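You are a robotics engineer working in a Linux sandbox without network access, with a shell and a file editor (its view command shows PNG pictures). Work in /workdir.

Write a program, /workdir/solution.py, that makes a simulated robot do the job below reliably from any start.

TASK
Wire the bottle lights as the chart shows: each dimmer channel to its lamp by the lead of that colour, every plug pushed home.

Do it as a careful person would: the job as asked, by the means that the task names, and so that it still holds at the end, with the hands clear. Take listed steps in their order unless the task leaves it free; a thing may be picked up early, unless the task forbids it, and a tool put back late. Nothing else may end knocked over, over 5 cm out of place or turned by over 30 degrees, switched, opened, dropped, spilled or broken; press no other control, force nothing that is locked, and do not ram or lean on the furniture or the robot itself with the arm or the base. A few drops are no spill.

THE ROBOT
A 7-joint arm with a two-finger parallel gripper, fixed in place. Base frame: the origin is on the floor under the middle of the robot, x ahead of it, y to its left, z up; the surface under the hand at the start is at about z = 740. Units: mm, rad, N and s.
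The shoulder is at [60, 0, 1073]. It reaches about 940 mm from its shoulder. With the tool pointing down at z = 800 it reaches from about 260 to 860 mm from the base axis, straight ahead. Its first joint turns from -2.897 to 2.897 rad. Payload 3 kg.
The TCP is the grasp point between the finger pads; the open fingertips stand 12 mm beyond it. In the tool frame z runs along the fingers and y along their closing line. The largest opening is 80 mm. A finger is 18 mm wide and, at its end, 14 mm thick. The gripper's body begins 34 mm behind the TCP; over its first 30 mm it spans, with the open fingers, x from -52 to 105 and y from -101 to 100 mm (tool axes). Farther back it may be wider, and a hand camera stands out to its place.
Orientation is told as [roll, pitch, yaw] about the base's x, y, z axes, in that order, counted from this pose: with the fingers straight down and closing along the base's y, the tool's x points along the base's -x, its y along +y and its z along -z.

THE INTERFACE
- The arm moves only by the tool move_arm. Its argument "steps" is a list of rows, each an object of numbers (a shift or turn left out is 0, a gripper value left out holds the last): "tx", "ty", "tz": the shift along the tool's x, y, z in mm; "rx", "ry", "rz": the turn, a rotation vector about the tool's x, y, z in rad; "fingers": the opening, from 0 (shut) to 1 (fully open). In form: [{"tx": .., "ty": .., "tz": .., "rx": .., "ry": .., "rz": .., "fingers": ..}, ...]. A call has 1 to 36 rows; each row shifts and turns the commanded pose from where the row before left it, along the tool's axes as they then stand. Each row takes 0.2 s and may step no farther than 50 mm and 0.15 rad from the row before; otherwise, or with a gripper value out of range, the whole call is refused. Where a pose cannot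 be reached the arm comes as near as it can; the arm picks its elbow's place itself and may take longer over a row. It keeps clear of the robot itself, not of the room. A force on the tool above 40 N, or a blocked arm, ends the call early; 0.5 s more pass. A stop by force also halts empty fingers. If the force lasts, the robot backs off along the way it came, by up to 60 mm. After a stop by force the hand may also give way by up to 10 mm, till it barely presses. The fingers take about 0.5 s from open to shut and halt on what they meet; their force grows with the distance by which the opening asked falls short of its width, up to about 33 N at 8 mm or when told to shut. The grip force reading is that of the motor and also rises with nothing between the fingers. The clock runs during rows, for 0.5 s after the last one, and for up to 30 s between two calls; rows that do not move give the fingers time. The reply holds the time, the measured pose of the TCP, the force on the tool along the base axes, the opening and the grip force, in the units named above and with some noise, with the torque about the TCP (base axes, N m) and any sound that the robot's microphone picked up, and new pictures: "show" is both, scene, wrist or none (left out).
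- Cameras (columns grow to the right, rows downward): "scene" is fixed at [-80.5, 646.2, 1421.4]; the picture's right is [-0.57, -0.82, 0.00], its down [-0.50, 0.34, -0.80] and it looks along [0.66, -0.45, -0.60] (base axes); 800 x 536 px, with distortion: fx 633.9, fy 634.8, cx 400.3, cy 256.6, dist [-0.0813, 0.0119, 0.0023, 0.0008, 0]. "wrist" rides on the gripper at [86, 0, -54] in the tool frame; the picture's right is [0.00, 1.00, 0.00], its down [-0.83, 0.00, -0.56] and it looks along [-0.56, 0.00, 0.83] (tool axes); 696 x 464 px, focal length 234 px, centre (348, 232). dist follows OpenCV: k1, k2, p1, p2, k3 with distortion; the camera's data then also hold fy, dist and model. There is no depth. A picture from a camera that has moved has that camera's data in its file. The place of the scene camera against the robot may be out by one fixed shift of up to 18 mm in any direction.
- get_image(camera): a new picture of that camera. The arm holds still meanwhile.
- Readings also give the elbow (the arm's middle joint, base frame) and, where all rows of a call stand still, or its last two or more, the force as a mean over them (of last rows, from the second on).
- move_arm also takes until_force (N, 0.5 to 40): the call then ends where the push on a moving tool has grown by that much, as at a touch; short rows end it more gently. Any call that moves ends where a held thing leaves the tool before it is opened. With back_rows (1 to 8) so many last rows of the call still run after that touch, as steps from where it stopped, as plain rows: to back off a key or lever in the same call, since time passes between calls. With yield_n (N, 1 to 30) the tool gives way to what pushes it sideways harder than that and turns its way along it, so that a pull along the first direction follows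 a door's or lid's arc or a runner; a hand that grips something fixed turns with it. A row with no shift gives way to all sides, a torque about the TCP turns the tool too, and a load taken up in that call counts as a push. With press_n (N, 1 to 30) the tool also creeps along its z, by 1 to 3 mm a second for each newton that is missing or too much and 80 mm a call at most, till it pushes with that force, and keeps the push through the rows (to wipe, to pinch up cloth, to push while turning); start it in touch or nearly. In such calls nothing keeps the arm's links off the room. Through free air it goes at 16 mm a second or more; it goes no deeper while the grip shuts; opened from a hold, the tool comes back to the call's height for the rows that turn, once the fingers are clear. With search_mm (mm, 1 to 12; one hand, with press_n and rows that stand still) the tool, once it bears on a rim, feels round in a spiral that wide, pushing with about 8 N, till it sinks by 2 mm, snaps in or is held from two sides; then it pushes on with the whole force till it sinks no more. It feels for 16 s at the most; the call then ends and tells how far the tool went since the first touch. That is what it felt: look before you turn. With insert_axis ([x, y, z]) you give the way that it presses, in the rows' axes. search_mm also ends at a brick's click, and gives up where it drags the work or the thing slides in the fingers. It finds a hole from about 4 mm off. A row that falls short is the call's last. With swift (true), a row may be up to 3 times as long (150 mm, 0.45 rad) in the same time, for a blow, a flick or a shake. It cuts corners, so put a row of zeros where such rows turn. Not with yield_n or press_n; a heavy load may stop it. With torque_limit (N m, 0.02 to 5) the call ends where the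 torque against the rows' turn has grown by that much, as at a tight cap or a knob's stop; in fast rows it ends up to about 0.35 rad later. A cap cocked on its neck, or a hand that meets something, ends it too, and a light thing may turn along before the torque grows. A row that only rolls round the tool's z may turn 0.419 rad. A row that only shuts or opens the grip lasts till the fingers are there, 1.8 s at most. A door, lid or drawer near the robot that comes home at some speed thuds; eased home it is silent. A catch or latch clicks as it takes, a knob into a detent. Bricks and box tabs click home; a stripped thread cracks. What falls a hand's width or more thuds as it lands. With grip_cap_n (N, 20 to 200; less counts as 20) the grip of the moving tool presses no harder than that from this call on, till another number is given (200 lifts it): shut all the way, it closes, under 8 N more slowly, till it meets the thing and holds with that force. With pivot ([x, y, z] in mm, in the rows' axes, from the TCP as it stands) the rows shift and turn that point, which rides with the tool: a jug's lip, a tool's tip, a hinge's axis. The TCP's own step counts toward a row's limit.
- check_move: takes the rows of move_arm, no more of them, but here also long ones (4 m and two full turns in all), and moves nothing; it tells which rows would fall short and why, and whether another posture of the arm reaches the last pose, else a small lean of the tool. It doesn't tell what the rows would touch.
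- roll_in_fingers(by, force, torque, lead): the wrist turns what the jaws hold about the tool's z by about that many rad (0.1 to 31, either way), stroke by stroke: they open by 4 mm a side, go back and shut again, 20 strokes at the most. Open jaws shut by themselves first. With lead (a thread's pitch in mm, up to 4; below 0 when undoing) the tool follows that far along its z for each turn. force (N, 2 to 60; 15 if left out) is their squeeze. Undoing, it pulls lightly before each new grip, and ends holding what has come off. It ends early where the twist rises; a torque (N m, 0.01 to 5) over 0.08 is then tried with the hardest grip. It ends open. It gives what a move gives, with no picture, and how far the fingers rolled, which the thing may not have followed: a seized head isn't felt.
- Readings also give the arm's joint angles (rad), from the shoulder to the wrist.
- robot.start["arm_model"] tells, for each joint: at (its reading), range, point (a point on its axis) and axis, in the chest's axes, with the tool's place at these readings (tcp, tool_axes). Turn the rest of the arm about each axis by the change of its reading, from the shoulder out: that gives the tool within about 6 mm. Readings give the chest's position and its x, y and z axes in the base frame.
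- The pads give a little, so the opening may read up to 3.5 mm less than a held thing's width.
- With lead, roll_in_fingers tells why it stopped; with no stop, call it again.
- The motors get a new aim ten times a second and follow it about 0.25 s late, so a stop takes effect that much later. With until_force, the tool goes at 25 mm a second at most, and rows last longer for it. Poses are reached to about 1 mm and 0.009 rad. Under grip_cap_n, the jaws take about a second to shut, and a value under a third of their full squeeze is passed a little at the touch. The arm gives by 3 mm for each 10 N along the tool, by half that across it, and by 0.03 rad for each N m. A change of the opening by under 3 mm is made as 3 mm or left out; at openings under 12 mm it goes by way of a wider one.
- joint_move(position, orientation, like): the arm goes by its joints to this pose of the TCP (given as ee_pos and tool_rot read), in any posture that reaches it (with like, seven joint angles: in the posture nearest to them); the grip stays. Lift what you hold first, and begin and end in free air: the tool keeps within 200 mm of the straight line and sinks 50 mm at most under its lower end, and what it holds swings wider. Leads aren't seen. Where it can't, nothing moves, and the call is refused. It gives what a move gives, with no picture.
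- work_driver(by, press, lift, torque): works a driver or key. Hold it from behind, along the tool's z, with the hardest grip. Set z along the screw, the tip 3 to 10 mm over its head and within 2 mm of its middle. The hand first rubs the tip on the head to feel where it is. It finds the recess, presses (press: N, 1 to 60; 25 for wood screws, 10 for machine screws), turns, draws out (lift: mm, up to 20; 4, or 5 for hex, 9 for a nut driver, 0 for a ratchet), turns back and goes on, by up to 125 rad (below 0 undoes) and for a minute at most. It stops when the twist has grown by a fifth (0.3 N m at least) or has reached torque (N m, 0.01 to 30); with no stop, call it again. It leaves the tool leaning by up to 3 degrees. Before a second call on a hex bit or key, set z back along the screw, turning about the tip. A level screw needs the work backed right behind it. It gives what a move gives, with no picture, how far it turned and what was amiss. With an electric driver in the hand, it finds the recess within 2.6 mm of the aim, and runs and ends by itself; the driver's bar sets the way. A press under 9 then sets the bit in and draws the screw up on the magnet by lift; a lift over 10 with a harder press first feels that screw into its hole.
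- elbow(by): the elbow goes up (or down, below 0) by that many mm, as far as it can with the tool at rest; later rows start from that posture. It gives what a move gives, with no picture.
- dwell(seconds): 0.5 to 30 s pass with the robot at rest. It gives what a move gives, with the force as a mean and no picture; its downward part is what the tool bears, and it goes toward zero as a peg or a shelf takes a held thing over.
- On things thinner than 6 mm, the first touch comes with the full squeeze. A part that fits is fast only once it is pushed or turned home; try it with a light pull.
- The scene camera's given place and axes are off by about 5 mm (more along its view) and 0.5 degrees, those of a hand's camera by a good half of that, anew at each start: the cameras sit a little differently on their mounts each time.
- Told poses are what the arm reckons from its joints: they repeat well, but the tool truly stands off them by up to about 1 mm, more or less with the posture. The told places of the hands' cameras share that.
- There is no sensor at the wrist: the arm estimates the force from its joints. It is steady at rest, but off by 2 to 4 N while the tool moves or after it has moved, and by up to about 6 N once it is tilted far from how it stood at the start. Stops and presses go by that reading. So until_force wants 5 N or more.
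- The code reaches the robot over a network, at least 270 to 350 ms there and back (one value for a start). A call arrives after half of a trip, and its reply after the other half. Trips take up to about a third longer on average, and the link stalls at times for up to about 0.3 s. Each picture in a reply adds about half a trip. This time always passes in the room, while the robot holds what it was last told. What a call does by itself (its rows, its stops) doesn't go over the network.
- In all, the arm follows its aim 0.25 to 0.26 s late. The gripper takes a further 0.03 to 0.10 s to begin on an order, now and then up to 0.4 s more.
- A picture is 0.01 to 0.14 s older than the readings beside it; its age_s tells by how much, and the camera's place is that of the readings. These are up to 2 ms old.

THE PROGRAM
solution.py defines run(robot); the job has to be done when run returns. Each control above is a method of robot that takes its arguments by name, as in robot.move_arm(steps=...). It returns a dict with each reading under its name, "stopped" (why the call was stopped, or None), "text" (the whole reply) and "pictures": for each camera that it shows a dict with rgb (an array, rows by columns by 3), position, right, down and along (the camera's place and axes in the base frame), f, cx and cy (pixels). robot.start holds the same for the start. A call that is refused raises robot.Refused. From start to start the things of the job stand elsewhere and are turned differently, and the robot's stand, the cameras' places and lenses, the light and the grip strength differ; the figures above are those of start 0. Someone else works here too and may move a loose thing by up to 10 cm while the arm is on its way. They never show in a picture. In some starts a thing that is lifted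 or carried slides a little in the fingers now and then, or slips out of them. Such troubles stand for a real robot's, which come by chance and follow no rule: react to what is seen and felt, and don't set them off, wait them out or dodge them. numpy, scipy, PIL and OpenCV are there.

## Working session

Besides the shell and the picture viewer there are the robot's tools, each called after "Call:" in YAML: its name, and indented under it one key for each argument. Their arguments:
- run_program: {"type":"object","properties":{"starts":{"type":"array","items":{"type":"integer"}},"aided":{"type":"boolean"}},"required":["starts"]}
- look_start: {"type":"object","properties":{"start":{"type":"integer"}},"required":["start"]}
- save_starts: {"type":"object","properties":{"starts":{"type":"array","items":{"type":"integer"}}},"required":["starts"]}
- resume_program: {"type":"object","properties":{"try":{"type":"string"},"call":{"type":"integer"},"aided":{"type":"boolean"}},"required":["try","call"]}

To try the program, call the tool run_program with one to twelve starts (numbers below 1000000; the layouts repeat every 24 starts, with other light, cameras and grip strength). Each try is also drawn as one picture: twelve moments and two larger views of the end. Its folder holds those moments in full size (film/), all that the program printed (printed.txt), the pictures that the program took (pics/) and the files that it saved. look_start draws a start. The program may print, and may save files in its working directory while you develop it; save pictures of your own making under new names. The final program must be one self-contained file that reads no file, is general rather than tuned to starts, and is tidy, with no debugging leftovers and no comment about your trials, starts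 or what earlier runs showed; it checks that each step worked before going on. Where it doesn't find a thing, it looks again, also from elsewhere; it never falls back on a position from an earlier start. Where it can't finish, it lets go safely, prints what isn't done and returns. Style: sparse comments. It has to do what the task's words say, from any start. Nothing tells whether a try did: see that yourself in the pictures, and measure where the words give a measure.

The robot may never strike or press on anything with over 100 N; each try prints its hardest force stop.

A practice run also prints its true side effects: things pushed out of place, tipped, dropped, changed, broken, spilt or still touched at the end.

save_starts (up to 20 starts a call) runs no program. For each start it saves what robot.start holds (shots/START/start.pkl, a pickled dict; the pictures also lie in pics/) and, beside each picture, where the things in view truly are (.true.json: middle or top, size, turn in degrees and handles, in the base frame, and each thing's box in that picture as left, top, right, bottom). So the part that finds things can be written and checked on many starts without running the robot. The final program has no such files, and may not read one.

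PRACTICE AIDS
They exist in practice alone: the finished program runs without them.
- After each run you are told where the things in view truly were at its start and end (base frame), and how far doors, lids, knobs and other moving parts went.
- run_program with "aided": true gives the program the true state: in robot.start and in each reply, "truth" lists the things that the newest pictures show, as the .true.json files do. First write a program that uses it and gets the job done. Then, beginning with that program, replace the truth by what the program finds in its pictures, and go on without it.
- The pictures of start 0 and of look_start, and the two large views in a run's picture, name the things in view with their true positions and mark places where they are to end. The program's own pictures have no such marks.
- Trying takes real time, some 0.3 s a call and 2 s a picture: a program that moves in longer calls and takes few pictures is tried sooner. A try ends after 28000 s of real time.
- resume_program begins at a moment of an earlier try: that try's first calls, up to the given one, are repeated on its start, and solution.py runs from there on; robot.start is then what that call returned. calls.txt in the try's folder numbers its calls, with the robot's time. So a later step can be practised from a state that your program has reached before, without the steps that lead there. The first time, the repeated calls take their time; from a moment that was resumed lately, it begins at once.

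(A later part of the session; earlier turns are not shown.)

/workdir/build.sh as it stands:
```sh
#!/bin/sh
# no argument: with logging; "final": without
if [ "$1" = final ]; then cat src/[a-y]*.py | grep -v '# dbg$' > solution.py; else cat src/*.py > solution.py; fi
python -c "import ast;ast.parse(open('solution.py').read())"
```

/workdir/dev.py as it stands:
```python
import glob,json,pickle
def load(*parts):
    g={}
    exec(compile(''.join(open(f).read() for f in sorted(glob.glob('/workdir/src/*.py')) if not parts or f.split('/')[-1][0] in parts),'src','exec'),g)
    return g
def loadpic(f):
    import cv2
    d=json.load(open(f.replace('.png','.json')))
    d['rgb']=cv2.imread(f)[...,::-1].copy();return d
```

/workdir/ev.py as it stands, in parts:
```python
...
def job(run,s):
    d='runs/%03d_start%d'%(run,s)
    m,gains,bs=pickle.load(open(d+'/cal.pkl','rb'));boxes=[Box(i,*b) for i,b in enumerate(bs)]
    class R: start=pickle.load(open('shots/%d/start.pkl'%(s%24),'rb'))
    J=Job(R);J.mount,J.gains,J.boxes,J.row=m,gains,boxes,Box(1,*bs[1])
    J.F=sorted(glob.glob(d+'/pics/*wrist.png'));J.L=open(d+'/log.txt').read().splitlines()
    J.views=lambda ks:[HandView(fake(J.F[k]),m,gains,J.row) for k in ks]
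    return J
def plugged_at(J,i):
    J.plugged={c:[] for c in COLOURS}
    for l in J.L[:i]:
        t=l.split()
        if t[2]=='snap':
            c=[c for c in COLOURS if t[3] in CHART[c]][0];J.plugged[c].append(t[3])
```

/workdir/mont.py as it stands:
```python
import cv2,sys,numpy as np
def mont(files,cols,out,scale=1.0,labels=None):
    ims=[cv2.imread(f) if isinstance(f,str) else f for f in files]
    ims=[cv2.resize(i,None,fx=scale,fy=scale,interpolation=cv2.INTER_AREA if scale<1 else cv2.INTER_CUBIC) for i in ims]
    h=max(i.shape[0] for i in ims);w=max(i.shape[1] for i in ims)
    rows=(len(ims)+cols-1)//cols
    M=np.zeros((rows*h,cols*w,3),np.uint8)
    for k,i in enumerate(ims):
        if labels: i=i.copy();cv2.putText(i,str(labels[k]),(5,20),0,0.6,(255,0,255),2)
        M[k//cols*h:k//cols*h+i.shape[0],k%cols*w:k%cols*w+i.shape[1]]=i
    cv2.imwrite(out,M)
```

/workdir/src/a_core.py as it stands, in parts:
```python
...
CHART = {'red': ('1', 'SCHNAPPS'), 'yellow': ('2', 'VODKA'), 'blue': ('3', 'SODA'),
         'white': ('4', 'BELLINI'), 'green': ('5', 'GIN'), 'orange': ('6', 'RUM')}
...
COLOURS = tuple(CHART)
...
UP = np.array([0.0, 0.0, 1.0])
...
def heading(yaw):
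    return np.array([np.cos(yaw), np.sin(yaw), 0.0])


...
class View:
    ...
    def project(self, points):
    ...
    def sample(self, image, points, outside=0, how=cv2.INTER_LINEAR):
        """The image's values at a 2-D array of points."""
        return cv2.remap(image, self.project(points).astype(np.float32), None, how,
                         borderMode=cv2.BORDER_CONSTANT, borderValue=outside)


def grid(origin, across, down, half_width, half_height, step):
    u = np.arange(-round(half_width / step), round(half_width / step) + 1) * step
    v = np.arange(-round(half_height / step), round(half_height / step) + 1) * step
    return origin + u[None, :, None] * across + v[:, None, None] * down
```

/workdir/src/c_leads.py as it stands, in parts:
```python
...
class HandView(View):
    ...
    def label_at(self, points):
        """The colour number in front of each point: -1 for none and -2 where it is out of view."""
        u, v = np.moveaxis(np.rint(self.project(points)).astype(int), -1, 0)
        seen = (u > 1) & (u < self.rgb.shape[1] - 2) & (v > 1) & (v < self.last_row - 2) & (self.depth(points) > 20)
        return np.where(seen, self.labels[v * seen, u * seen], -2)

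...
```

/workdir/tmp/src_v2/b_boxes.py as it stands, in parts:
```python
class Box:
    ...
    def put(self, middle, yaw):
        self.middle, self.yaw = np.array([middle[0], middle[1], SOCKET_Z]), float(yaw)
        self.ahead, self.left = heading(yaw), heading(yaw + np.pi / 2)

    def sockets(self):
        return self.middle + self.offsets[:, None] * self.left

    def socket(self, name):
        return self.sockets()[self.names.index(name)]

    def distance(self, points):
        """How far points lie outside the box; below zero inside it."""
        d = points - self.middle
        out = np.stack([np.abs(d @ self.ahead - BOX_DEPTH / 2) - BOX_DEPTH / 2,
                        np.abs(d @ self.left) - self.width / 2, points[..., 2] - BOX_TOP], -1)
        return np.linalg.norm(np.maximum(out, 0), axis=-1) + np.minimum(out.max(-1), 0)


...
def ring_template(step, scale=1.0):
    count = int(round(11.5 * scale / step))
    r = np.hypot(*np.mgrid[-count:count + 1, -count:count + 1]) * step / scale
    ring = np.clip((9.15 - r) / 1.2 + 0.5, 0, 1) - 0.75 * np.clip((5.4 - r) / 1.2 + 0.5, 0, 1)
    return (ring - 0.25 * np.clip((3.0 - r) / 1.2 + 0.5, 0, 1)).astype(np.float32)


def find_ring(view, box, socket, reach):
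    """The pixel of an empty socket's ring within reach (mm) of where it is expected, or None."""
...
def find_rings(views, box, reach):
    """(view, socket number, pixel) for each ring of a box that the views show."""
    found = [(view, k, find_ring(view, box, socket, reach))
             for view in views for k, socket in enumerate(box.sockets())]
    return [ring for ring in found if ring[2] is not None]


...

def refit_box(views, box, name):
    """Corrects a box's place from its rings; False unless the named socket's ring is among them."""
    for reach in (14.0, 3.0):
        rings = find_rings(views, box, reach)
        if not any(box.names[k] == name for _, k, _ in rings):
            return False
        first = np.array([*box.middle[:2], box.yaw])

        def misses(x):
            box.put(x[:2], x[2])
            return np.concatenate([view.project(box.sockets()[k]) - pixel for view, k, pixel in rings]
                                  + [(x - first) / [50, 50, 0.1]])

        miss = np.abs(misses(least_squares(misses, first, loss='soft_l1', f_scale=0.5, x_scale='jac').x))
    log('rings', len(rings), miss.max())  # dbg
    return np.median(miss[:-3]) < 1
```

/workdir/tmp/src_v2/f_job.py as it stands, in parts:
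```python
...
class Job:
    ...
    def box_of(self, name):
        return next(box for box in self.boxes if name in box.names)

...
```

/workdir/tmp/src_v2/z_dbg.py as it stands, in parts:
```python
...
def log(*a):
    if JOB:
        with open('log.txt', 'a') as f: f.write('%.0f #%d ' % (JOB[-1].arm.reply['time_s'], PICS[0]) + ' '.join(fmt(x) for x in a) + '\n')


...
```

View /workdir/start0/pics/000_scene.png

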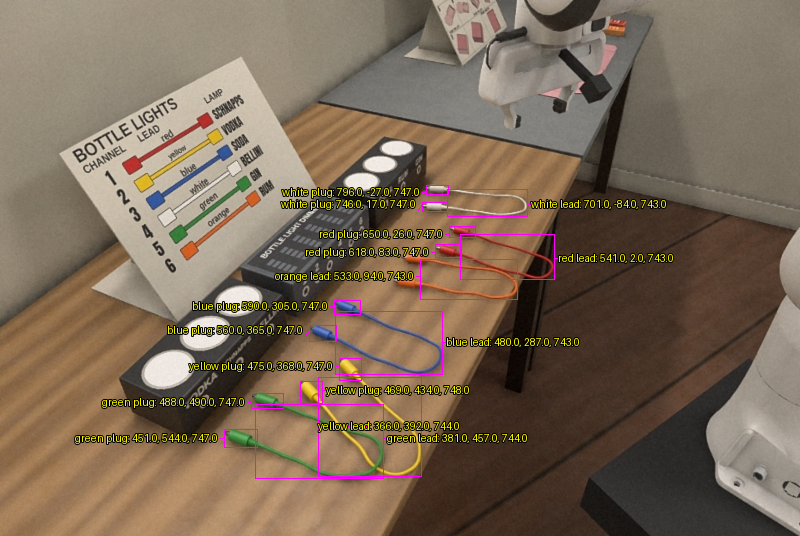

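```bash
cd /workdir && ls runs | tail -20 && cat ev.py show.py land.py && cat runs/011_start24/log.txt | cut -c1-260
```

```text
009_start19
009_start20
009_start21
009_start22
009_start3
009_start4
009_start6
010_start0
011_start24
011_start25
011_start26
011_start27
011_start28
011_start29
011_start30
011_start31
011_start32
011_start33
011_start34
011_start35
from t7 import *
import re
globals().update(load())
np.set_printoptions(precision=1)
def job(run,s):
    d='runs/%03d_start%d'%(run,s)
    m,gains,bs=pickle.load(open(d+'/cal.pkl','rb'));boxes=[Box(i,*b) for i,b in enumerate(bs)]
    class R: start=pickle.load(open('shots/%d/start.pkl'%(s%24),'rb'))
    J=Job(R);J.mount,J.gains,J.boxes,J.row=m,gains,boxes,Box(1,*bs[1])
    J.F=sorted(glob.glob(d+'/pics/*wrist.png'));J.L=open(d+'/log.txt').read().splitlines()
    J.views=lambda ks:[HandView(fake(J.F[k]),m,gains,J.row) for k in ks]
    return J
def plugged_at(J,i):
    J.plugged={c:[] for c in COLOURS}
    for l in J.L[:i]:
        t=l.split()
        if t[2]=='snap':
            c=[c for c in COLOURS if t[3] in CHART[c]][0];J.plugged[c].append(t[3])
import sys,glob,cv2
from mont import mont
# usage: show.py cols scale x0,y0,x1,y1 run:start:k ...   (k = wrist picture index; sK = K-th scene picture)
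cols,scale=int(sys.argv[1]),float(sys.argv[2]);c=[int(x) for x in sys.argv[3].split(',')]
ims=[];labs=[]
for a in sys.argv[4:]:
    r,s,ks=a.split(':')
    for k in ks.split(','):
        if k[0]=='s': f=sorted(glob.glob('runs/%03d_start%s/pics/*scene.png'%(int(r),s)))[int(k[1:])]
        else: f=sorted(glob.glob('runs/%03d_start%s/pics/*wrist.png'%(int(r),s)))[int(k)]
        ims.append(cv2.imread(f)[c[1]:c[3],c[0]:c[2]]);labs.append(s+':'+k)
mont(ims,cols,'tmp/m.png',scale,labs)
import re,glob,sys,numpy as np,collections
R=collections.defaultdict(list)
for f in sorted(glob.glob('runs/%03d_*/log.txt'%int(sys.argv[1]))):
    L=open(f).read().splitlines();c=lay=None;direct=0
    for l in L:
        t=l.split()
        if t[2]=='move': c=t[3];lay=None
        if t[2]=='lay': lay=[float(x) for x in t[3:6]]
        if t[2]=='survey' and lay:
            r=re.search(c+r':\[\[(.*?)\]',l)
            if r: v=[float(x) for x in r[1].split()];R[c].append('%s:%+.0f,%+.0f z%.0f y%.0f'%(f.split('start')[1].split('/')[0],v[0]-lay[0],v[1]-lay[1],v[2]-747,v[3]))
            lay=None
for c in R: print(c,' | '.join(R[c]))
18 #7 row [673.95 274.27 776.00] 0.52 [0.33 -0.92 2.17] [-2.26 2.44 2.50]
28 #11 survey red:[[-144 -136 747 0 0.87] [-144 -202 746 0 0.85]] yellow:[[-128 182 750 -26 0.79] [-101 241 751 -24 0.73]] blue:[[-59 71 749 -3 0.67] [-55 137 750 -3 0.63]] white:[[-65 -257 747 22 0.70] [-43 -319 747 24 0.70]] green:[[-62 346 749 8 0.85] [-57 
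28 #11 move white 4 15.00 True
36 #14 grasp white [-64.73 -259.00] 748.08 pitch 0.42 match 0.90 0.99 cost 0.00 gap 28 [0.00 0.25 0.00]
42 #14 gripped 13.90 [-0.01 -0.67 -0.18] [-1.60 1.10 1.10]
61 #14 lay -162.50 229.50 -90.00
85 #16 rings 10 1.71
85 #16 box 4 [-1.47 0.70] 0.25
89 #17 hold white 0.91 [-2.11 0.14 8.14] shift [-0.39 0.14 0.67] pitch 0.01 -0.10 gap 13.90
91 #17 aim 4 [0.00 0.24 -0.00] 520.92 [1.07 -0.30 -1.01]
102 #17 arm [668.13 251.94 784.76] [667.40 250.10 783.00] [-11.20 -1.90 2.90] 13.90 [heard: snap]
103 #17 snap 4 -1.3:0 0.3:0 2.2:0 3.0:1 4.2:2 5.5:4 6.1:7 7.3:9 9.0:9 10.3:9 end 10.9:9 off -0.25 -0.91 F 3.89 1.60
107 #17 arm [667.90 250.40 813.00] [669.80 249.20 811.00] [-1.00 -0.60 -0.10] 21.80 []
117 #21 survey red:[[-145 -202 747 0 0.85] [-145 -136 747 0 0.85]] yellow:[[-129 182 750 -24 0.81] [-103 241 751 -25 0.74]] blue:[[-60 71 749 -1 0.71] [-56 136 749 -4 0.66]] white:[[-165 176 750 106 0.81]] green:[[-64 346 748 8 0.86] [-59 280 750 6 0.71]] oran
117 #21 tug white 1.67 44 [-150.05 107.89] 100.02 [0.00 0.05 0.00]
129 #22 gripped 3.00 [-0.17 0.38 0.37] [-0.10 0.20 1.40]
129 #22 tug to [-165.00 102.89] 0.00
155 #25 arm [648.89 156.49 935.00] [649.80 156.80 935.30] [-1.20 0.60 -0.40] 30.00 [heard: thud]
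158 #26 survey red:[[-145 -136 747 0 0.88] [-145 -202 747 0 0.87]] yellow:[[-129 182 750 -25 0.81] [-103 241 750 -25 0.74]] blue:[[-60 71 749 -3 0.75] [-57 137 750 -3 0.67]] white:[] green:[[-63 346 748 8 0.87] [-59 280 750 6 0.73]] orange:[[-102 -90 747 15 0.
158 #26 SETBACK white no part of the lead can be taken
170 #30 survey red:[[-145 -136 747 0 0.87] [-145 -202 746 0 0.86]] yellow:[[-129 182 750 -25 0.79] [-103 241 751 -25 0.74]] blue:[[-60 71 749 -3 0.75] [-56 137 750 -3 0.66]] white:[[-64 -49 750 -1 0.70]] green:[[-64 346 748 8 0.87] [-59 281 750 7 0.70]] orange
170 #30 move white BELLINI 0.00 False
178 #33 grasp white [-63.71 -51.48] 748.66 pitch 2.50 match 0.89 0.99 cost 0.00 gap 28 [-0.00 0.25 0.00]
184 #33 gripped 13.90 [-0.07 0.48 0.64] [-0.60 0.20 1.40]
201 #35 rings 6 0.81
201 #35 box BELLINI [-3.13 -0.76] 0.01
205 #36 hold white 0.90 [-1.52 0.24 5.64] shift [-0.68 0.24 -2.47] pitch -15.47 -0.02 gap 13.90
208 #36 aim BELLINI [0.00 0.48 0.00] 498.61 [0.17 -0.41 -0.21]
224 #36 nosnap BELLINI -1.9:0 -0.1:1 1.3:1 1.3:3 2.4:7 3.9:7 3.9:11 3.9:14 4.5:16 6.0:18 8.3:16 9.5:17 11.2:16 12.5:16 13.4:17 17.2:12
238 #38 rings 6 1.00
238 #38 box BELLINI [11.30 -5.11] 3.09
241 #39 hold white 0.94 [-1.15 0.25 6.02] shift [0.37 0.01 0.38] pitch -1.11 -0.05 gap 13.90
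244 #39 aim BELLINI [0.00 0.50 0.00] 505.92 [0.53 -0.23 -0.05]
258 #39 nosnap BELLINI -1.7:-0 -0.3:-0 0.9:-0 2.7:1 2.7:5 4.1:4 5.1:5 6.2:6 6.2:10 7.6:11 10.0:11 11.5:9 11.9:11 14.4:10
271 #41 rings 6 1.04
271 #41 box BELLINI [8.15 -3.04] 5.68
275 #42 hold white 0.93 [-0.79 0.27 6.48] shift [0.36 0.02 0.46] pitch -0.32 -0.19 gap 13.90
277 #42 aim BELLINI [0.00 0.50 0.00] 513.04 [0.30 -0.65 -0.62]
292 #42 nosnap BELLINI -1.7:-0 -0.1:-0 1.6:-1 3.4:-1 4.4:-0 5.6:1 6.0:4 6.1:8 6.2:13 7.8:14 10.1:11 11.9:10 12.8:11 14.7:12
305 #44 rings 6 1.03
305 #44 box BELLINI [8.42 -2.62] 8.33
309 #45 hold white 0.93 [-0.74 0.50 7.09] shift [0.05 0.22 0.61] pitch -0.77 -0.09 gap 13.90
312 #45 aim BELLINI [0.00 0.50 0.00] 518.57 [-0.15 0.68 -0.78]
326 #45 arm [601.64 433.32 784.85] [599.80 429.50 785.30] [0.00 -0.40 1.30] 13.90 [stopped in row 1: the force on the tool passed its limit at 40 N (the readings are from after the stop); the commanded pose is now the measured one]
326 #45 nosnap BELLINI -1.5:-0 -0.2:-1 2.1:-0 2.7:0 4.3:1 4.4:5 4.4:10 6.0:11 7.4:11 8.6:12 10.4:13 11.7:13 13.5:1 14.7:1
340 #47 rings 6 0.90
340 #47 box BELLINI [9.95 -0.90] 11.39
343 #48 hold white 0.94 [-1.30 0.41 6.06] shift [-0.56 -0.09 -1.04] pitch -0.27 -0.49 gap 13.90
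345 #48 arm [594.91 424.64 781.32] [592.80 420.80 783.40] [-1.90 0.90 0.70] 13.90 [stopped in row 2: the force on the tool passed its limit at 40 N (the readings are from after the stop); the commanded pose is now the measured one]
345 #48 SETBACK white the arm was stopped or fell short
355 #48 arm [469.46 350.67 757.00] [469.10 350.60 766.90] [-0.60 0.80 3.30] 13.90 [stopped in row 2: the force on the tool changed by as much as was asked; the commanded pose now lies on the row's line, as far along as the tool got]
370 #52 survey red:[[-145 -136 748 0 0.88] [-145 -202 747 0 0.85]] yellow:[[-127 190 750 -19 0.73] [-102 241 751 -24 0.72]] blue:[[-60 71 749 -4 0.70] [-56 137 750 -3 0.61]] white:[[-144 168 756 -135 0.65]] green:[[-63 346 748 8 0.85] [-58 280 750 7 0.68]] ora
370 #52 move white BELLINI 37.00 False
376 #54 SETBACK white no room for the hand
390 #58 survey red:[[-145 -136 747 0 0.88] [-145 -202 747 -1 0.88]] yellow:[[-102 241 750 -24 0.78] [-127 190 750 -18 0.77]] blue:[[-60 71 748 -4 0.71] [-56 137 749 -3 0.66]] white:[[-143 169 755 46 0.88]] green:[[-63 346 748 7 0.86] [-58 281 750 6 0.71]] oran
390 #58 SETBACK white no part of the lead can be taken
404 #62 survey red:[[-145 -136 748 0 0.87] [-145 -202 747 0 0.85]] yellow:[[-127 190 750 -18 0.72] [-102 241 751 -24 0.71]] blue:[[-60 71 748 -4 0.67] [-57 137 749 -2 0.60]] white:[[-144 169 755 47 0.70]] green:[[-63 347 747 7 0.88] [-59 281 751 6 0.68]] orang
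404 #62 SETBACK white no part of the lead can be taken
418 #66 survey red:[[-145 -136 748 0 0.90] [-145 -202 747 0 0.90]] yellow:[[-127 190 750 -18 0.73] [-102 241 751 -25 0.71]] blue:[[-60 71 748 -4 0.68] [-56 137 750 -3 0.62]] white:[[-143 169 755 47 0.75]] green:[[-63 347 747 8 0.85] [-58 281 750 6 0.64]] orang
418 #66 SETBACK white no part of the lead can be taken
431 #70 survey red:[[-145 -136 747 0 0.89] [-145 -202 746 0 0.87]] yellow:[[-127 190 750 -18 0.75] [-102 241 751 -25 0.74]] blue:[[-60 71 749 -4 0.72] [-57 137 750 -3 0.66]] white:[[-143 169 755 47 0.84]] green:[[-63 346 748 9 0.87] [-58 280 751 7 0.70]] orang
431 #70 SETBACK white no part of the lead can be taken
445 #74 survey red:[[-145 -136 748 0 0.88] [-145 -202 747 0 0.85]] yellow:[[-127 190 750 -18 0.77] [-102 241 751 -25 0.76]] blue:[[-60 71 748 -5 0.68] [-56 136 749 -3 0.64]] white:[[-143 169 755 47 0.82]] green:[[-63 346 748 7 0.89] [-58 280 750 7 0.71]] orang
445 #74 SETBACK white no part of the lead can be taken
458 #78 survey red:[[-145 -202 747 0 0.89] [-145 -136 748 0 0.87]] yellow:[[-127 190 750 -18 0.75] [-102 241 750 -24 0.74]] blue:[[-60 71 748 -5 0.67] [-56 137 749 -3 0.61]] white:[[-143 169 755 46 0.85]] green:[[-63 346 748 7 0.88] [-58 281 750 6 0.71]] orang
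458 #78 move orange RUM 15.00 True
466 #81 grasp orange [-102.13 -92.58] 747.03 pitch 0.38 match 0.92 0.99 cost 0.00 gap 28 [-0.00 0.25 0.00]
472 #81 gripped 13.90 [0.16 -1.96 -1.00] [-1.90 0.70 2.50]
491 #81 lay -175.00 -3.83 -90.00
505 #81 arm [676.94 -85.04 865.00] [676.40 -88.00 863.10] [-1.90 0.70 2.50] 13.90 []
515 #83 rings 6 2.75
515 #83 box RUM [-0.72 0.20] 0.11
518 #84 hold orange 0.99 [-2.65 0.21 7.38] shift [-0.24 0.21 -0.42] pitch 0.82 -0.02 gap 13.90
521 #84 aim RUM [0.00 0.22 0.00] 598.56 [-0.52 0.44 -0.10]
532 #84 arm [790.31 42.20 783.24] [787.20 40.00 782.60] [-12.50 -4.80 0.50] 13.90 [heard: snap]
533 #84 snap RUM -1.5:0 0.0:0 1.5:1 2.4:2 3.6:4 4.9:5 5.3:7 6.5:11 7.3:11 8.8:12 9.9:12 end 10.3:14 off -0.87 -0.60 F 2.23 0.70
546 #88 survey red:[[-143 -137 746 0 0.90] [-143 -203 745 0 0.89]] yellow:[[-100 241 749 -25 0.79] [-125 190 748 -18 0.78]] blue:[[-57 71 747 -6 0.65] [-54 136 748 -4 0.62]] white:[[-142 168 754 -133 0.67]] green:[[-61 346 748 6 0.84] [-56 281 749 6 0.75]] ora
546 #88 move orange 6 0.00 False
556 #91 grasp orange [-163.44 -68.03] 746.61 pitch -1.45 match 0.97 0.99 cost 0.00 gap 28 [0.00 0.25 0.00]
562 #91 gripped 13.90 [-0.76 0.44 0.80] [0.30 0.20 0.40]
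575 #93 rings 10 0.75
575 #93 box 6 [-0.25 -1.00] -0.26
578 #94 hold orange 0.99 [-0.30 -0.12 9.04] shift [-0.14 -0.12 -0.48] pitch 0.01 -0.36 gap 13.90
581 #94 aim 6 [0.00 0.27 0.00] 531.68 [-0.26 0.63 0.36]
593 #94 arm [709.26 189.62 784.88] [705.40 188.30 784.70] [-10.70 -5.40 2.10] 13.90 [heard: snap]
594 #94 snap 6 -2.0:-0 -0.4:-0 1.7:-1 2.9:-0 3.6:1 4.3:3 5.7:4 6.1:7 7.1:10 8.7:9 10.3:10 11.4:11 end 12.2:11 off -0.02 -0.44 F -0.72 0.50
609 #98 survey red:[[-143 -137 746 -1 0.91] [-143 -202 745 0 0.85]] yellow:[[-125 190 748 -19 0.79] [-100 241 750 -24 0.79]] blue:[[-57 71 747 -5 0.69] [-54 137 748 -4 0.69]] white:[[-141 169 754 46 0.80]] green:[[-61 346 748 7 0.84] [-56 281 749 6 0.75]]
609 #98 move blue SODA 15.00 True
617 #101 grasp blue [-57.71 68.54] 746.51 pitch -1.83 match 0.95 0.96 cost 0.00 gap 28 [-0.00 0.25 -0.00]
622 #101 gripped 13.90 [-1.11 0.69 0.20] [-0.70 0.90 2.80]
642 #101 lay -182.50 42.88 -90.00
666 #103 rings 4 2.49
666 #103 box SODA [-0.37 0.03] 1.30
669 #104 hold blue 0.99 [-1.84 -0.09 8.82] shift [-0.33 -0.09 -0.50] pitch 3.51 -0.29 gap 13.90
672 #104 aim SODA [0.00 0.21 0.00] 569.70 [-0.86 0.11 -0.45]
683 #104 arm [753.94 107.08 785.13] [751.30 104.50 783.80] [-8.20 -5.00 1.40] 13.90 [heard: snap]
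684 #104 snap SODA -1.5:0 0.4:0 1.5:0 2.7:1 4.1:2 4.8:3 5.7:4 7.1:6 7.8:9 9.1:10 10.5:9 end 11.9:10 off -0.66 -1.05 F -1.59 -0.30
697 #108 survey red:[[-143 -137 746 0 0.89] [-143 -202 746 0 0.87]] yellow:[[-125 190 748 -19 0.81] [-100 241 749 -24 0.79]] blue:[[-160 -27 746 62 0.76]] white:[[-172 16 748 -85 0.77]] green:[[-61 347 748 7 0.83] [-55 281 749 5 0.76]]
697 #108 move blue 3 0.00 False
706 #111 grasp blue [-160.27 -29.11] 745.77 pitch -0.18 match 0.97 0.97 cost 2.40 gap 28 [0.00 0.25 0.00]
711 #111 gripped 13.90 [-0.20 -0.04 -0.50] [-1.20 1.50 2.80]
724 #113 rings 8 1.81
724 #113 box 3 [-0.08 -0.36] 0.27
728 #114 hold blue 0.99 [-0.86 -0.08 8.67] shift [-0.11 -0.08 -0.54] pitch 1.70 -0.07 gap 13.90
730 #114 aim 3 [0.00 0.23 -0.00] 520.70 [0.33 0.08 0.44]
741 #114 arm [654.82 282.92 784.73] [651.90 281.70 784.00] [-11.70 -6.80 0.90] 13.90 [heard: snap]
742 #114 snap 3 -1.5:0 -0.1:0 1.1:1 2.2:2 3.7:4 4.8:6 5.4:8 6.4:11 7.9:13 9.1:12 10.8:13 end 10.7:13 off -0.07 -0.76 F -0.25 0.10
756 #118 survey red:[[-143 -202 745 0 0.88] [-143 -137 747 -2 0.85]] yellow:[[-125 190 748 -19 0.79] [-100 241 749 -24 0.74]] white:[[-173 16 749 -85 0.80]] green:[[-61 346 748 6 0.82] [-55 281 749 5 0.72]]
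756 #118 move yellow 2 0.00 False
766 #121 grasp yellow [-124.51 187.96] 746.75 pitch 2.42 match 0.95 0.99 cost 0.00 gap 28 [0.00 0.25 0.00]
772 #121 gripped 13.90 [0.64 -0.57 1.20] [-1.60 0.00 2.50]
786 #123 rings 4 1.55
786 #123 box 2 [-0.83 1.47] 1.16
790 #124 hold yellow 0.99 [-0.28 0.32 9.87] shift [-0.16 0.32 0.10] pitch -0.92 0.01 gap 13.90
792 #124 aim 2 [0.00 0.22 -0.00] 519.19 [-0.32 0.14 0.22]
804 #124 arm [636.17 316.18 785.85] [633.60 313.20 785.70] [-13.30 -8.10 3.30] 13.90 [heard: snap]
805 #124 snap 2 -1.7:0 0.4:0 1.6:-1 2.5:2 3.5:4 4.6:6 5.2:7 6.2:10 6.7:14 8.5:13 9.7:13 11.0:14 end 11.7:15 off -0.32 -0.48 F -0.97 1.30
820 #128 survey red:[[-143 -137 747 -2 0.85] [-143 -202 746 0 0.84]] yellow:[[-71 250 749 29 0.70]] white:[[-172 16 748 -85 0.77]] green:[[-81 335 747 41 0.84] [-52 285 748 43 0.76]]
820 #128 move yellow VODKA 15.00 False
829 #131 grasp yellow [-71.29 247.06] 746.40 pitch 0.49 match 0.94 0.98 cost 48.80 gap 21 [0.00 0.25 0.00]
834 #131 gripped 13.90 [0.46 0.22 1.60] [-0.80 0.40 2.70]
845 #133 rings 6 2.48
845 #133 box VODKA [-2.38 1.59] 12.26
849 #134 hold yellow 0.98 [-5.44 -0.10 11.02] shift [-0.57 -0.10 -0.72] pitch 0.65 -0.08 gap 13.90
851 #134 aim VODKA [0.00 0.22 -0.00] 564.96 [0.45 -0.48 0.67]
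863 #134 arm [505.41 543.24 785.14] [504.20 541.30 786.20] [-8.80 -8.50 2.70] 13.90 [heard: snap]
864 #134 snap VODKA -1.7:1 0.0:1 1.2:1 2.8:3 3.6:5 4.3:5 5.4:8 6.3:10 7.0:13 9.0:12 10.8:12 end 11.0:13 off -0.68 0.17 F -1.26 -0.70
878 #138 survey red:[[-143 -202 745 -1 0.86] [-143 -137 746 -1 0.86]] white:[[-172 16 748 -85 0.78]] green:[[-83 334 748 47 0.89] [-40 294 749 51 0.77]]
878 #138 tug red 1.67 44 [-212.57 -202.02] 3.88 [-0.00 0.05 0.00]
887 #139 gripped 3.00 [0.28 0.65 0.27] [-0.60 0.20 1.90]
887 #139 tug to [-195.00 -242.02] 30.31
915 #143 survey red:[[-170 -254 745 13 0.91] [-150 -136 746 21 0.88]] white:[[-172 16 748 -85 0.79]] green:[[-82 335 747 47 0.87] [-39 294 749 52 0.78]]
915 #143 move red 1 15.00 True
924 #146 grasp red [-170.02 -255.66] 746.83 pitch -4.29 match 0.96 0.99 cost 0.00 gap 28 [0.00 0.25 0.00]
930 #146 gripped 14.20 [0.49 -0.75 0.10] [-1.40 0.50 3.00]
949 #146 lay -177.50 350.80 -79.57
956 #146 arm [410.61 414.93 1162.00] [413.20 413.80 1163.90] [0.00 -0.40 2.40] 14.20 []
974 #148 rings 3 0.24
974 #148 box 1 [5.74 0.54] 0.29
978 #149 hold red 0.99 [-1.20 -0.08 8.79] shift [-0.18 -0.08 -0.00] pitch 1.84 0.29 gap 14.20
979 #149 arm [606.08 340.66 784.56] [608.20 342.30 786.00] [-0.90 0.90 2.20] 14.20 []
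980 #149 aim 1 [0.00 0.30 0.00] 512.32 [0.52 0.14 0.74]
995 #149 nosnap 1 -0.9:0 -0.2:0 1.3:2 2.2:3 3.2:5 4.1:7 4.6:10 5.6:11 7.0:11 8.4:14 10.5:12 12.2:11 13.2:12 14.5:13
1007 #151 rings 2 0.23
1007 #151 box 1 [-0.29 0.51] 0.29
1010 #152 hold red 0.98 [-1.47 0.07 9.15] shift [-0.27 0.15 0.36] pitch -2.23 0.23 gap 14.20
1013 #152 aim 1 [0.00 0.34 -0.00] 505.78 [-0.43 -0.18 0.36]
1025 #152 arm [621.71 350.42 784.18] [617.20 348.20 784.00] [-10.80 -7.10 3.30] 14.20 [heard: snap]
1026 #152 snap 1 -1.7:0 0.1:-0 1.3:-1 2.2:1 3.1:3 4.5:6 5.1:8 6.1:12 7.4:11 9.3:11 9.6:12 11.4:12 end 13.0:10 off 0.62 -0.34 F -0.42 -0.20
1038 #155 arm [648.89 156.49 935.00] [645.90 156.00 935.50] [-0.30 0.50 1.40] 30.00 []
1040 #156 survey red:[[-151 297 749 65 0.95]] white:[[-171 17 748 -84 0.76]] green:[[-82 334 749 47 0.89] [-39 295 750 52 0.83]]
1040 #156 move red SCHNAPPS 15.40 False
1050 #159 grasp red [-151.10 295.59] 747.02 pitch -0.63 match 0.96 0.96 cost 10.20 gap 21 [0.00 0.25 0.00]
1055 #159 gripped 13.90 [1.79 0.26 2.40] [-1.60 0.50 7.90]
1070 #161 rings 4 0.44
1070 #161 box SCHNAPPS [3.37 1.16] 11.72
1074 #162 hold red 0.98 [-0.45 -0.02 10.65] shift [-0.27 -0.02 -0.11] pitch 2.93 0.40 gap 13.90
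1076 #162 aim SCHNAPPS [0.00 0.22 0.00] 566.07 [0.50 0.26 0.30]
1085 #162 arm [558.72 492.23 786.86] [558.30 491.50 786.50] [-6.00 -8.40 0.10] 13.90 [heard: snap]
1086 #162 snap SCHNAPPS -0.8:0 0.7:1 1.1:2 2.6:3 4.3:6 4.8:7 5.7:10 7.3:9 9.3:10 end 9.7:13 off -0.42 -0.30 F -2.59 -0.80
1101 #166 survey white:[[-171 17 748 -84 0.78]] green:[[-83 334 748 45 0.86] [-39 295 749 51 0.80]]
1101 #166 move green GIN 15.00 True
1111 #169 grasp green [-83.75 331.78] 746.80 pitch -1.39 match 0.96 0.99 cost 0.00 gap 28 [-0.00 0.25 0.00]
1117 #169 gripped 13.90 [0.96 0.10 -0.30] [-1.60 1.10 2.50]
1136 #169 lay -192.50 -52.56 -90.00
1161 #171 rings 2 0.12
1161 #171 box GIN [-1.01 -0.10] 1.28
1165 #172 hold green 0.99 [-0.46 0.14 8.24] shift [0.16 0.14 -0.07] pitch 4.34 -0.01 gap 13.90
1167 #172 aim GIN [0.00 0.20 0.00] 643.73 [0.17 -0.05 0.21]
1178 #172 arm [828.50 -19.62 784.41] [827.60 -22.20 784.20] [-13.50 -3.10 3.60] 13.90 [heard: snap]
1179 #172 snap GIN -1.4:0 0.2:0 1.6:-0 2.5:1 3.7:4 5.0:5 5.6:8 6.3:11 7.3:12 8.8:12 10.3:13 end 10.4:18 off -0.60 -0.29 F 5.69 2.50
1193 #176 survey white:[[-172 16 748 -84 0.81]] green:[[-217 -110 745 103 0.86]]
1193 #176 move green 5 0.00 False
1202 #179 grasp green [-217.61 -111.58] 746.75 pitch -1.85 match 0.98 0.99 cost 0.00 gap 28 [0.00 0.25 -0.00]
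1208 #179 gripped 13.90 [1.64 -0.09 -0.90] [-0.80 0.50 2.70]
1223 #181 rings 2 0.02
1223 #181 box 5 [-0.93 0.66] 0.28
1227 #182 hold green 0.97 [-1.69 0.01 8.07] shift [0.56 0.01 -0.07] pitch 4.98 -0.08 gap 13.90
1229 #182 aim 5 [-0.00 0.19 0.00] 538.04 [0.85 0.06 -0.10]
1240 #182 arm [688.39 224.16 784.25] [687.10 222.20 784.20] [-13.40 -5.80 5.30] 13.90 [heard: snap]
1240 #182 snap 5 -0.9:-0 0.3:0 1.2:2 2.1:4 3.1:5 3.6:9 4.4:10 5.2:15 7.0:14 8.8:14 end 9.1:17 off -0.18 -0.00 F 1.87 3.60
1254 #186 survey white:[[-171 16 748 -85 0.78]]
1254 #186 move white BELLINI 0.00 False
1263 #189 grasp white [-171.21 14.38] 749.54 pitch -6.80 match 0.95 0.99 cost 0.00 gap 28 [-0.00 0.25 0.00]
1269 #189 gripped 14.20 [1.71 -0.59 -0.04] [-0.30 0.80 2.90]
1286 #191 rings 2 0.35
1286 #191 box BELLINI [-0.05 -0.60] 11.72
1289 #192 hold white 0.98 [-0.11 -0.24 7.66] shift [-0.34 -0.24 0.53] pitch 0.59 -0.00 gap 14.20
1292 #192 aim BELLINI [0.00 0.36 0.00] 546.93 [0.64 0.51 0.17]
1302 #192 arm [607.95 438.08 783.59] [608.30 435.40 783.70] [-8.30 -5.90 4.20] 14.20 [heard: snap]
1303 #192 snap BELLINI -0.8:1 0.1:2 1.0:4 2.2:6 3.4:7 3.8:8 4.3:14 4.9:16 7.8:12 10.0:11 end 10.0:11 off -1.17 0.07 F 0.42 1.60
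```

```bash
cd /workdir && grep -l "pop" runs/011_*/log.txt; grep -h "pop" runs/011_*/log.txt | cut -c1-200; cat t7.py | head -40; sh build.sh; cat > t21.py <<'EOF'
from ev import *
import collections
st=collections.Counter()
for s in (25,26,28,32,34):
    J=job(11,s)
    for i,l in enumerate(J.L):
        t=l.split()
        if t[2]!='survey': continue
        k=int(t[1][1:]);plugged_at(J,i);V=J.views(range(k-4,k))
        row=[]
        for c in COLOURS:
            for name in CHART[c]:
                b=J.box_of(name);so=b.socket(name)
                e=sum(find_ring(v,b,so,8.0) is not None for v in V)
                pts=grid(so-13.5*b.ahead,b.left,b.ahead,3,6,1.5)
                col=sum((v.label_at(pts)==COLOURS.index(c)).mean()>0.5 for v in V)
                st[name in J.plugged[c],'rings',e]+=1;st[name in J.plugged[c],'col',col]+=1
for k in sorted(st):print(k,st[k])
EOF
python t21.py
```

```text
from dev import *
from mont import mont
import time,sys
globals().update(load('a','b','c'))
np.set_printoptions(suppress=True,linewidth=200,precision=1)
cal=pickle.load(open('tmp/cal.pkl','rb'))
def fake(f):
    p=loadpic(f);C=np.array([p['right'],p['down'],p['along']]).T
    T=np.array([[0,1,0],[-.8267,0,-.5626],[-.5626,0,.8267]]).T
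    A=Rotation.from_matrix(C@T.T).as_matrix()
    return {'pictures':{'wrist':p},'ee_pos':np.array(p['position'])-A@[86,0,-54],'tool_rot':Rotation.from_matrix(A@TOOL_DOWN).as_euler('xyz')}
PAL=np.array([[0,0,255],[0,255,255],[255,80,0],[255,255,255],[0,200,0],[0,128,255],[0,0,0]],np.uint8)
if __name__=='__main__':
  ims=[]
  for d in sorted(glob.glob('runs/009_*')):
    m,bs=cal[d];boxes=[Box(i,*b) for i,b in enumerate(bs)];b=boxes[1]
    F=sorted(glob.glob(d+'/pics/*wrist.png'))
    gains=white_balance(View(loadpic(F[1]),m),b)
    t=time.time()
    V=[HandView(fake(f),m,gains) for f in [F[1]]+F[8:12]]
    T=json.load(open(d+'/truth.json'));T=T['things'] if isinstance(T,dict) else T
    s=''
    for c in COLOURS:
      for VV in (V[:1],V[1:]):
        P=find_plugs(VV,c,boxes)
        s+='\n  %s %d'%(c,len(P)) if len(VV)==1 else '   |  %d'%len(P)
        for p in P:
            tt=[t_ for t_ in T if t_['name']==c+' plug' and np.linalg.norm(p.middle-t_['centre'])<15]
            s+=' m%.2f'%p.match
            if tt: 
                e=p.middle-tt[0]['centre'];s+=' %s %+.0f'%(np.array([e@p.axis,e@heading(p.yaw+1.57),e[2]]),(np.degrees(p.yaw)-tt[0]['yaw'])%180-90)
            if abs(wrap(p.yaw-b.yaw))>1: s+=' FLIP'
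    print(d,round(time.time()-t,1),s if len(ims)<4 else [l for l in s.split('\n') if l.count('m0.')<4 or 'FLIP' in l or 'm0.6' in l])
    ims.append(PAL[V[0].labels][:300]);ims.append(PAL[V[3].labels][:300])
  mont(ims[:12],2,'tmp/m.png')
(False, 'col', np.int64(0)) 527
(False, 'rings', 1) 173
(False, 'rings', 2) 138
(False, 'rings', 3) 167
(False, 'rings', 4) 49
(True, 'col', np.int64(0)) 25
(True, 'col', np.int64(1)) 266
(True, 'col', np.int64(2)) 145
(True, 'col', np.int64(3)) 9
(True, 'rings', 0) 445
```

```bash
cd /workdir && python - <<'EOF'
import re
p='src/b_boxes.py';s=open(p).read()
i=s.index('\n\n\n\ndef refit_box')
s=s[:i]+'''

def refit_box(views, box, name):
    """Corrects a box's place from its rings; False unless the named socket's ring is among them."""
    for reach in (14.0, 3.0):
        rings = find_rings(views, box, reach)
        if not any(box.names[k] == name for _, k, _ in rings):
            return False
        first = np.array([*box.middle[:2], box.yaw])

        def misses(x):
            box.put(x[:2], x[2])
            return np.concatenate([view.project(box.sockets()[k]) - pixel for view, k, pixel in rings]
                                  + [(x - first) / [50, 50, 0.1]])

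        miss = np.abs(misses(least_squares(misses, first, loss='soft_l1', f_scale=0.5, x_scale='jac').x))
    log('rings', len(rings), miss.max())  # dbg
    return np.median(miss[:-3]) < 1


def looks_empty(views, box, name):
    return any(find_ring(view, box, box.socket(name), 8.0) is not None for view in views)


def seek_box(views, box, empty, boxes):
    """Follows a box that was moved: finds the place nearby where the rings of its empty sockets show best."""
    template, plan = ring_template(1.0), grid(box.middle, box.left, box.ahead, 250, 170, 1.0)[::2]
    rings = np.zeros(plan.shape[:2])
    for view, (k, line) in itertools.product(views, enumerate(plan)):
        patch = view.sample(view.gray, grid(line[250], box.left, -UP, 262, 13, 1.0))
        rings[k] += np.maximum(cv2.matchTemplate(patch, template, cv2.TM_CCOEFF_NORMED).max(0) - 0.65, 0)
    rings[np.any([other.distance(plan) < 12 for other in boxes if other is not box], axis=0)] = 0
    shifts = np.arange(-110, 111, 2.0)
    ahead, left, yaw = (a.reshape(-1, 1) for a in np.meshgrid(shifts, shifts, np.arange(-20, 21) * 0.025))
    offsets = box.offsets[np.isin(box.names, empty)]
    at = [(ahead - offsets * np.sin(yaw) + 170) / 2, left + offsets * np.cos(yaw) + 250]
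    score = np.minimum(ndimage.map_coordinates(rings, at, order=1), 0.25).sum(1, keepdims=True)
    best = (score - 0.0006 * np.hypot(ahead, left) - 0.1 * np.abs(yaw)).argmax()
    if score[best, 0] > 0.12 * len(empty):
        box.put(box.middle + ahead[best] * box.ahead + left[best] * box.left, box.yaw + yaw[best, 0])
'''
open(p,'w').write(s)
EOF
sh build.sh; cat > t22.py <<'EOF'
from ev import *
rng=np.random.default_rng(0)
for s in (25,26,28,32,34):
    J=job(11,s)
    for i,l in enumerate(J.L):
        t=l.split()
        if t[2]!='survey' or rng.random()>0.3: continue
        k=int(t[1][1:]);plugged_at(J,i);V=J.views(range(k-4,k))
        full=[n for ns in J.plugged.values() for n in ns]
        for b in J.boxes:
            empty=[n for n in b.names if n not in full]
            if not empty: continue
            m,y=b.middle.copy(),b.yaw;S=b.sockets()[np.isin(b.names,empty)]
            a=rng.uniform(0,6.28);r=rng.uniform(20,100);dy=rng.uniform(-.25,.25)
            b.put(m+r*heading(a),y+dy);t0=time.time()
            seek_box(V,b,empty,J.boxes)
            print(s,k,b.names[0],len(empty),'moved %.0f %.0f'%(r,np.degrees(dy)),'err %.1f yaw %.1f'%(np.linalg.norm(b.sockets()[np.isin(b.names,empty)]-S,axis=1).max(),np.degrees(b.yaw-y)),'%.1fs'%(time.time()-t0))
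            b.put(m,y)
EOF
python t22.py
```

```text
25 21 VODKA 2 moved 21 9 err 1.4 yaw 0.4 0.6s
25 21 1 6 moved 69 7 err 1.9 yaw 0.8 0.8s
25 21 SODA 3 moved 95 9 err 105.9 yaw 9.0 0.6s
25 31 VODKA 2 moved 23 7 err 1.4 yaw 0.8 0.6s
25 31 1 5 moved 89 1 err 2.1 yaw -0.2 0.8s
25 31 SODA 3 moved 54 -14 err 1.7 yaw 0.8 0.6s
25 41 VODKA 2 moved 72 3 err 1.4 yaw 1.9 0.7s
25 41 1 4 moved 100 14 err 1.0 yaw -0.5 0.8s
25 41 SODA 3 moved 72 5 err 2.4 yaw 1.1 0.8s
25 56 VODKA 1 moved 62 -5 err 2.7 yaw -5.4 0.6s
25 56 1 4 moved 91 12 err 1.0 yaw -0.5 1.0s
25 56 SODA 3 moved 66 -5 err 1.1 yaw 0.6 0.8s
25 101 VODKA 1 moved 27 10 err 0.9 yaw 9.5 0.8s
25 101 1 2 moved 39 11 err 1.0 yaw -0.7 0.7s
25 101 SODA 1 moved 47 -10 err 0.2 yaw -10.0 0.6s
25 131 1 1 moved 52 -9 err 1.1 yaw -8.6 0.6s
26 11 VODKA 3 moved 44 5 err 1.3 yaw 0.6 0.7s
26 11 1 6 moved 95 -4 err 1.3 yaw 0.4 0.7s
26 11 SODA 3 moved 70 12 err 86.1 yaw 12.2 0.6s
28 11 VODKA 3 moved 94 13 err 1.5 yaw 0.5 0.7s
28 11 1 6 moved 89 14 err 1.3 yaw -0.5 0.7s
28 11 SODA 3 moved 32 14 err 44.7 yaw 13.5 0.6s
28 51 VODKA 1 moved 94 -7 err 0.4 yaw -6.7 0.6s
28 51 1 4 moved 55 12 err 1.7 yaw -0.5 0.8s
28 51 SODA 3 moved 79 3 err 2.3 yaw 0.4 0.6s
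28 61 VODKA 1 moved 21 7 err 0.8 yaw 7.4 1.0s
28 61 1 4 moved 94 -12 err 0.9 yaw 0.5 0.9s
28 61 SODA 2 moved 25 -4 err 3.0 yaw -1.6 0.6s
28 101 VODKA 1 moved 91 -8 err 86.6 yaw -7.9 0.5s
28 101 1 1 moved 43 2 err 1.2 yaw 2.5 0.6s
28 101 SODA 1 moved 85 2 err 3.4 yaw 1.7 0.6s
28 106 VODKA 1 moved 85 4 err 1.4 yaw 3.6 0.6s
28 106 1 1 moved 50 2 err 0.5 yaw 1.5 0.6s
28 106 SODA 1 moved 88 -10 err 0.4 yaw -10.2 0.6s
32 11 VODKA 3 moved 53 9 err 1.3 yaw 0.9 0.6s
32 11 1 6 moved 49 -12 err 1.7 yaw 0.8 0.7s
32 11 SODA 3 moved 42 6 err 0.6 yaw 0.1 0.6s
32 31 VODKA 2 moved 25 -3 err 4.9 yaw -2.0 0.6s
32 31 1 5 moved 59 14 err 71.6 yaw 13.6 0.7s
32 31 SODA 3 moved 45 -7 err 2.4 yaw -0.9 0.6s
32 70 VODKA 2 moved 85 5 err 1.4 yaw 0.5 0.6s
32 70 1 4 moved 94 7 err 1.8 yaw 1.4 0.7s
32 70 SODA 3 moved 40 -10 err 0.9 yaw -0.3 0.7s
32 82 VODKA 2 moved 93 2 err 1.7 yaw 1.8 0.7s
32 82 1 4 moved 36 1 err 1.7 yaw 0.7 0.8s
32 82 SODA 3 moved 27 14 err 43.6 yaw 13.8 0.7s
32 102 VODKA 2 moved 98 3 err 0.3 yaw -0.3 0.6s
32 102 1 3 moved 35 5 err 2.0 yaw 2.1 0.7s
32 102 SODA 2 moved 66 3 err 2.1 yaw 0.1 0.6s
32 122 VODKA 2 moved 80 -9 err 0.8 yaw 0.8 0.6s
32 122 1 2 moved 25 6 err 1.7 yaw 3.6 0.6s
32 122 SODA 1 moved 52 11 err 65.4 yaw 10.7 0.6s
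32 179 VODKA 1 moved 26 11 err 3.6 yaw 10.6 0.9s
34 31 VODKA 2 moved 45 6 err 0.7 yaw 0.3 0.6s
34 31 1 5 moved 61 8 err 1.5 yaw -0.3 1.0s
34 31 SODA 3 moved 66 -9 err 1.3 yaw -0.1 0.7s
34 71 VODKA 1 moved 84 -1 err 1.2 yaw -0.5 0.6s
34 71 1 3 moved 68 4 err 2.2 yaw 1.6 0.9s
34 71 SODA 2 moved 25 10 err 16.0 yaw -6.2 0.6s
34 137 1 1 moved 83 9 err 2.7 yaw 8.6 0.6s
```

```bash
cd /workdir && python - <<'EOF'
p='src/b_boxes.py';s=open(p).read()
i=s.index('def seek_box')
s=s[:i]+'''def seek_box(views, box, empty, boxes):
    """Follows a box that was moved: finds the place nearby where the rings of its empty sockets show best."""
    template, offsets = ring_template(1.0), box.offsets[np.isin(box.names, empty)]
    shifts = np.arange(-110, 111, 2.0)
    ahead, left, twist = (a.reshape(-1, 1) for a in np.meshgrid(shifts, shifts, np.arange(-3, 4) * 0.025))
    at = [(ahead - offsets * np.sin(twist) + 130) / 2, left + offsets * np.cos(twist) + 210]
    found = [(0.1 * len(empty), box.middle, box.yaw)]
    for yaw in box.yaw + np.arange(-3, 4) * 0.15:
        forward, sideways = heading(yaw), heading(yaw + np.pi / 2)
        plan = grid(box.middle, sideways, forward, 210, 130, 1.0)[::2]
        rings = np.zeros(plan.shape[:2])
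        for view, (k, line) in itertools.product(views, enumerate(plan)):
            patch = view.sample(view.gray, grid(line[210], sideways, -UP, 222, 13, 1.0))
            rings[k] += np.maximum(cv2.matchTemplate(patch, template, cv2.TM_CCOEFF_NORMED).max(0) - 0.65, 0)
        rings[np.any([other.distance(plan) < 12 for other in boxes if other is not box], axis=0)] = 0
        score = np.minimum(ndimage.map_coordinates(rings, at, order=1), 0.4).sum(1, keepdims=True)
        score -= 0.0005 * np.hypot(ahead, left) + 0.15 * np.abs(yaw + twist - box.yaw)
        k = score.argmax()
        found.append((score[k, 0], box.middle + ahead[k] * forward + left[k] * sideways, yaw + twist[k, 0]))
    box.put(*max(found, key=lambda option: option[0])[1:])
'''
open(p,'w').write(s)
EOF
sh build.sh; python t22.py | awk '{printf "%s | ", $0; if (NR%2==0) print ""}'
```

```text
25 21 VODKA 2 moved 21 9 err 1.5 yaw 0.4 2.6s | 25 21 1 6 moved 69 7 err 2.4 yaw -0.6 2.5s | 
25 21 SODA 3 moved 95 9 err 1.0 yaw 0.5 2.6s | 25 31 VODKA 2 moved 23 7 err 2.1 yaw 0.8 2.9s | 
25 31 1 5 moved 89 1 err 2.1 yaw -0.2 2.6s | 25 31 SODA 3 moved 54 -14 err 1.7 yaw -0.6 2.7s | 
25 41 VODKA 2 moved 72 3 err 1.4 yaw 1.9 2.6s | 25 41 1 4 moved 100 14 err 1.5 yaw -0.5 2.7s | 
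25 41 SODA 3 moved 72 5 err 1.2 yaw -0.3 2.6s | 25 56 VODKA 1 moved 62 -5 err 1.0 yaw -5.4 2.4s | 
25 56 1 4 moved 91 12 err 1.3 yaw -0.5 2.5s | 25 56 SODA 3 moved 66 -5 err 1.3 yaw -0.8 2.6s | 
25 101 VODKA 1 moved 27 10 err 0.9 yaw 9.5 2.4s | 25 101 1 2 moved 39 11 err 1.7 yaw 2.2 2.5s | 
25 101 SODA 1 moved 47 -10 err 2.3 yaw -1.4 2.5s | 25 131 1 1 moved 52 -9 err 0.9 yaw -8.6 2.6s | 
26 11 VODKA 3 moved 44 5 err 1.3 yaw 0.6 2.6s | 26 11 1 6 moved 95 -4 err 1.3 yaw 0.4 2.6s | 
26 11 SODA 3 moved 70 12 err 1.5 yaw -0.7 2.5s | 28 11 VODKA 3 moved 94 13 err 1.2 yaw 0.5 2.7s | 
28 11 1 6 moved 89 14 err 2.4 yaw 0.9 2.6s | 28 11 SODA 3 moved 32 14 err 1.4 yaw -0.8 2.6s | 
28 51 VODKA 1 moved 94 -7 err 0.4 yaw -6.7 2.6s | 28 51 1 4 moved 55 12 err 1.4 yaw -0.5 2.7s | 
28 51 SODA 3 moved 79 3 err 2.0 yaw -1.0 2.8s | 28 61 VODKA 1 moved 21 7 err 0.8 yaw 7.4 2.5s | 
28 61 1 4 moved 94 -12 err 1.6 yaw 0.5 3.9s | 28 61 SODA 2 moved 25 -4 err 1.6 yaw -0.2 3.3s | 
28 101 VODKA 1 moved 91 -8 err 0.6 yaw 0.7 2.7s | 28 101 1 1 moved 43 2 err 1.0 yaw 2.5 2.8s | 
28 101 SODA 1 moved 85 2 err 3.4 yaw 1.7 2.9s | 28 106 VODKA 1 moved 85 4 err 1.4 yaw 3.6 2.8s | 
28 106 1 1 moved 50 2 err 0.5 yaw 1.5 2.5s | 28 106 SODA 1 moved 88 -10 err 1.5 yaw -1.6 2.6s | 
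32 11 VODKA 3 moved 53 9 err 1.2 yaw -0.6 2.8s | 32 11 1 6 moved 49 -12 err 2.1 yaw 0.8 2.8s | 
32 11 SODA 3 moved 42 6 err 1.4 yaw 0.1 2.6s | 32 31 VODKA 2 moved 25 -3 err 0.5 yaw -0.6 2.7s | 
32 31 1 5 moved 59 14 err 1.8 yaw 0.8 2.7s | 32 31 SODA 3 moved 45 -7 err 1.8 yaw 0.6 2.5s | 
32 70 VODKA 2 moved 85 5 err 1.4 yaw 0.5 2.6s | 32 70 1 4 moved 94 7 err 1.0 yaw -0.1 2.8s | 
32 70 SODA 3 moved 40 -10 err 1.1 yaw -0.3 2.8s | 32 82 VODKA 2 moved 93 2 err 1.0 yaw 0.3 2.5s | 
32 82 1 4 moved 36 1 err 0.8 yaw -0.7 2.6s | 32 82 SODA 3 moved 27 14 err 1.1 yaw -0.5 2.5s | 
32 102 VODKA 2 moved 98 3 err 0.3 yaw -0.3 2.6s | 32 102 1 3 moved 35 5 err 0.8 yaw 0.6 2.6s | 
32 102 SODA 2 moved 66 3 err 2.1 yaw 0.1 2.5s | 32 122 VODKA 2 moved 80 -9 err 1.4 yaw 0.8 2.8s | 
32 122 1 2 moved 25 6 err 1.0 yaw 2.2 2.6s | 32 122 SODA 1 moved 52 11 err 0.6 yaw 2.1 2.5s | 
32 179 VODKA 1 moved 26 11 err 2.4 yaw 6.3 2.5s | 34 31 VODKA 2 moved 45 6 err 1.2 yaw 0.3 2.8s | 
34 31 1 5 moved 61 8 err 0.7 yaw -0.3 2.5s | 34 31 SODA 3 moved 66 -9 err 2.7 yaw -0.1 2.6s | 
34 71 VODKA 1 moved 84 -1 err 1.2 yaw -0.5 2.4s | 34 71 1 3 moved 68 4 err 0.7 yaw 0.1 2.5s | 
34 71 SODA 2 moved 25 10 err 0.9 yaw -0.4 2.5s | 34 137 1 1 moved 83 9 err 0.7 yaw 8.6 2.5s | 
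```

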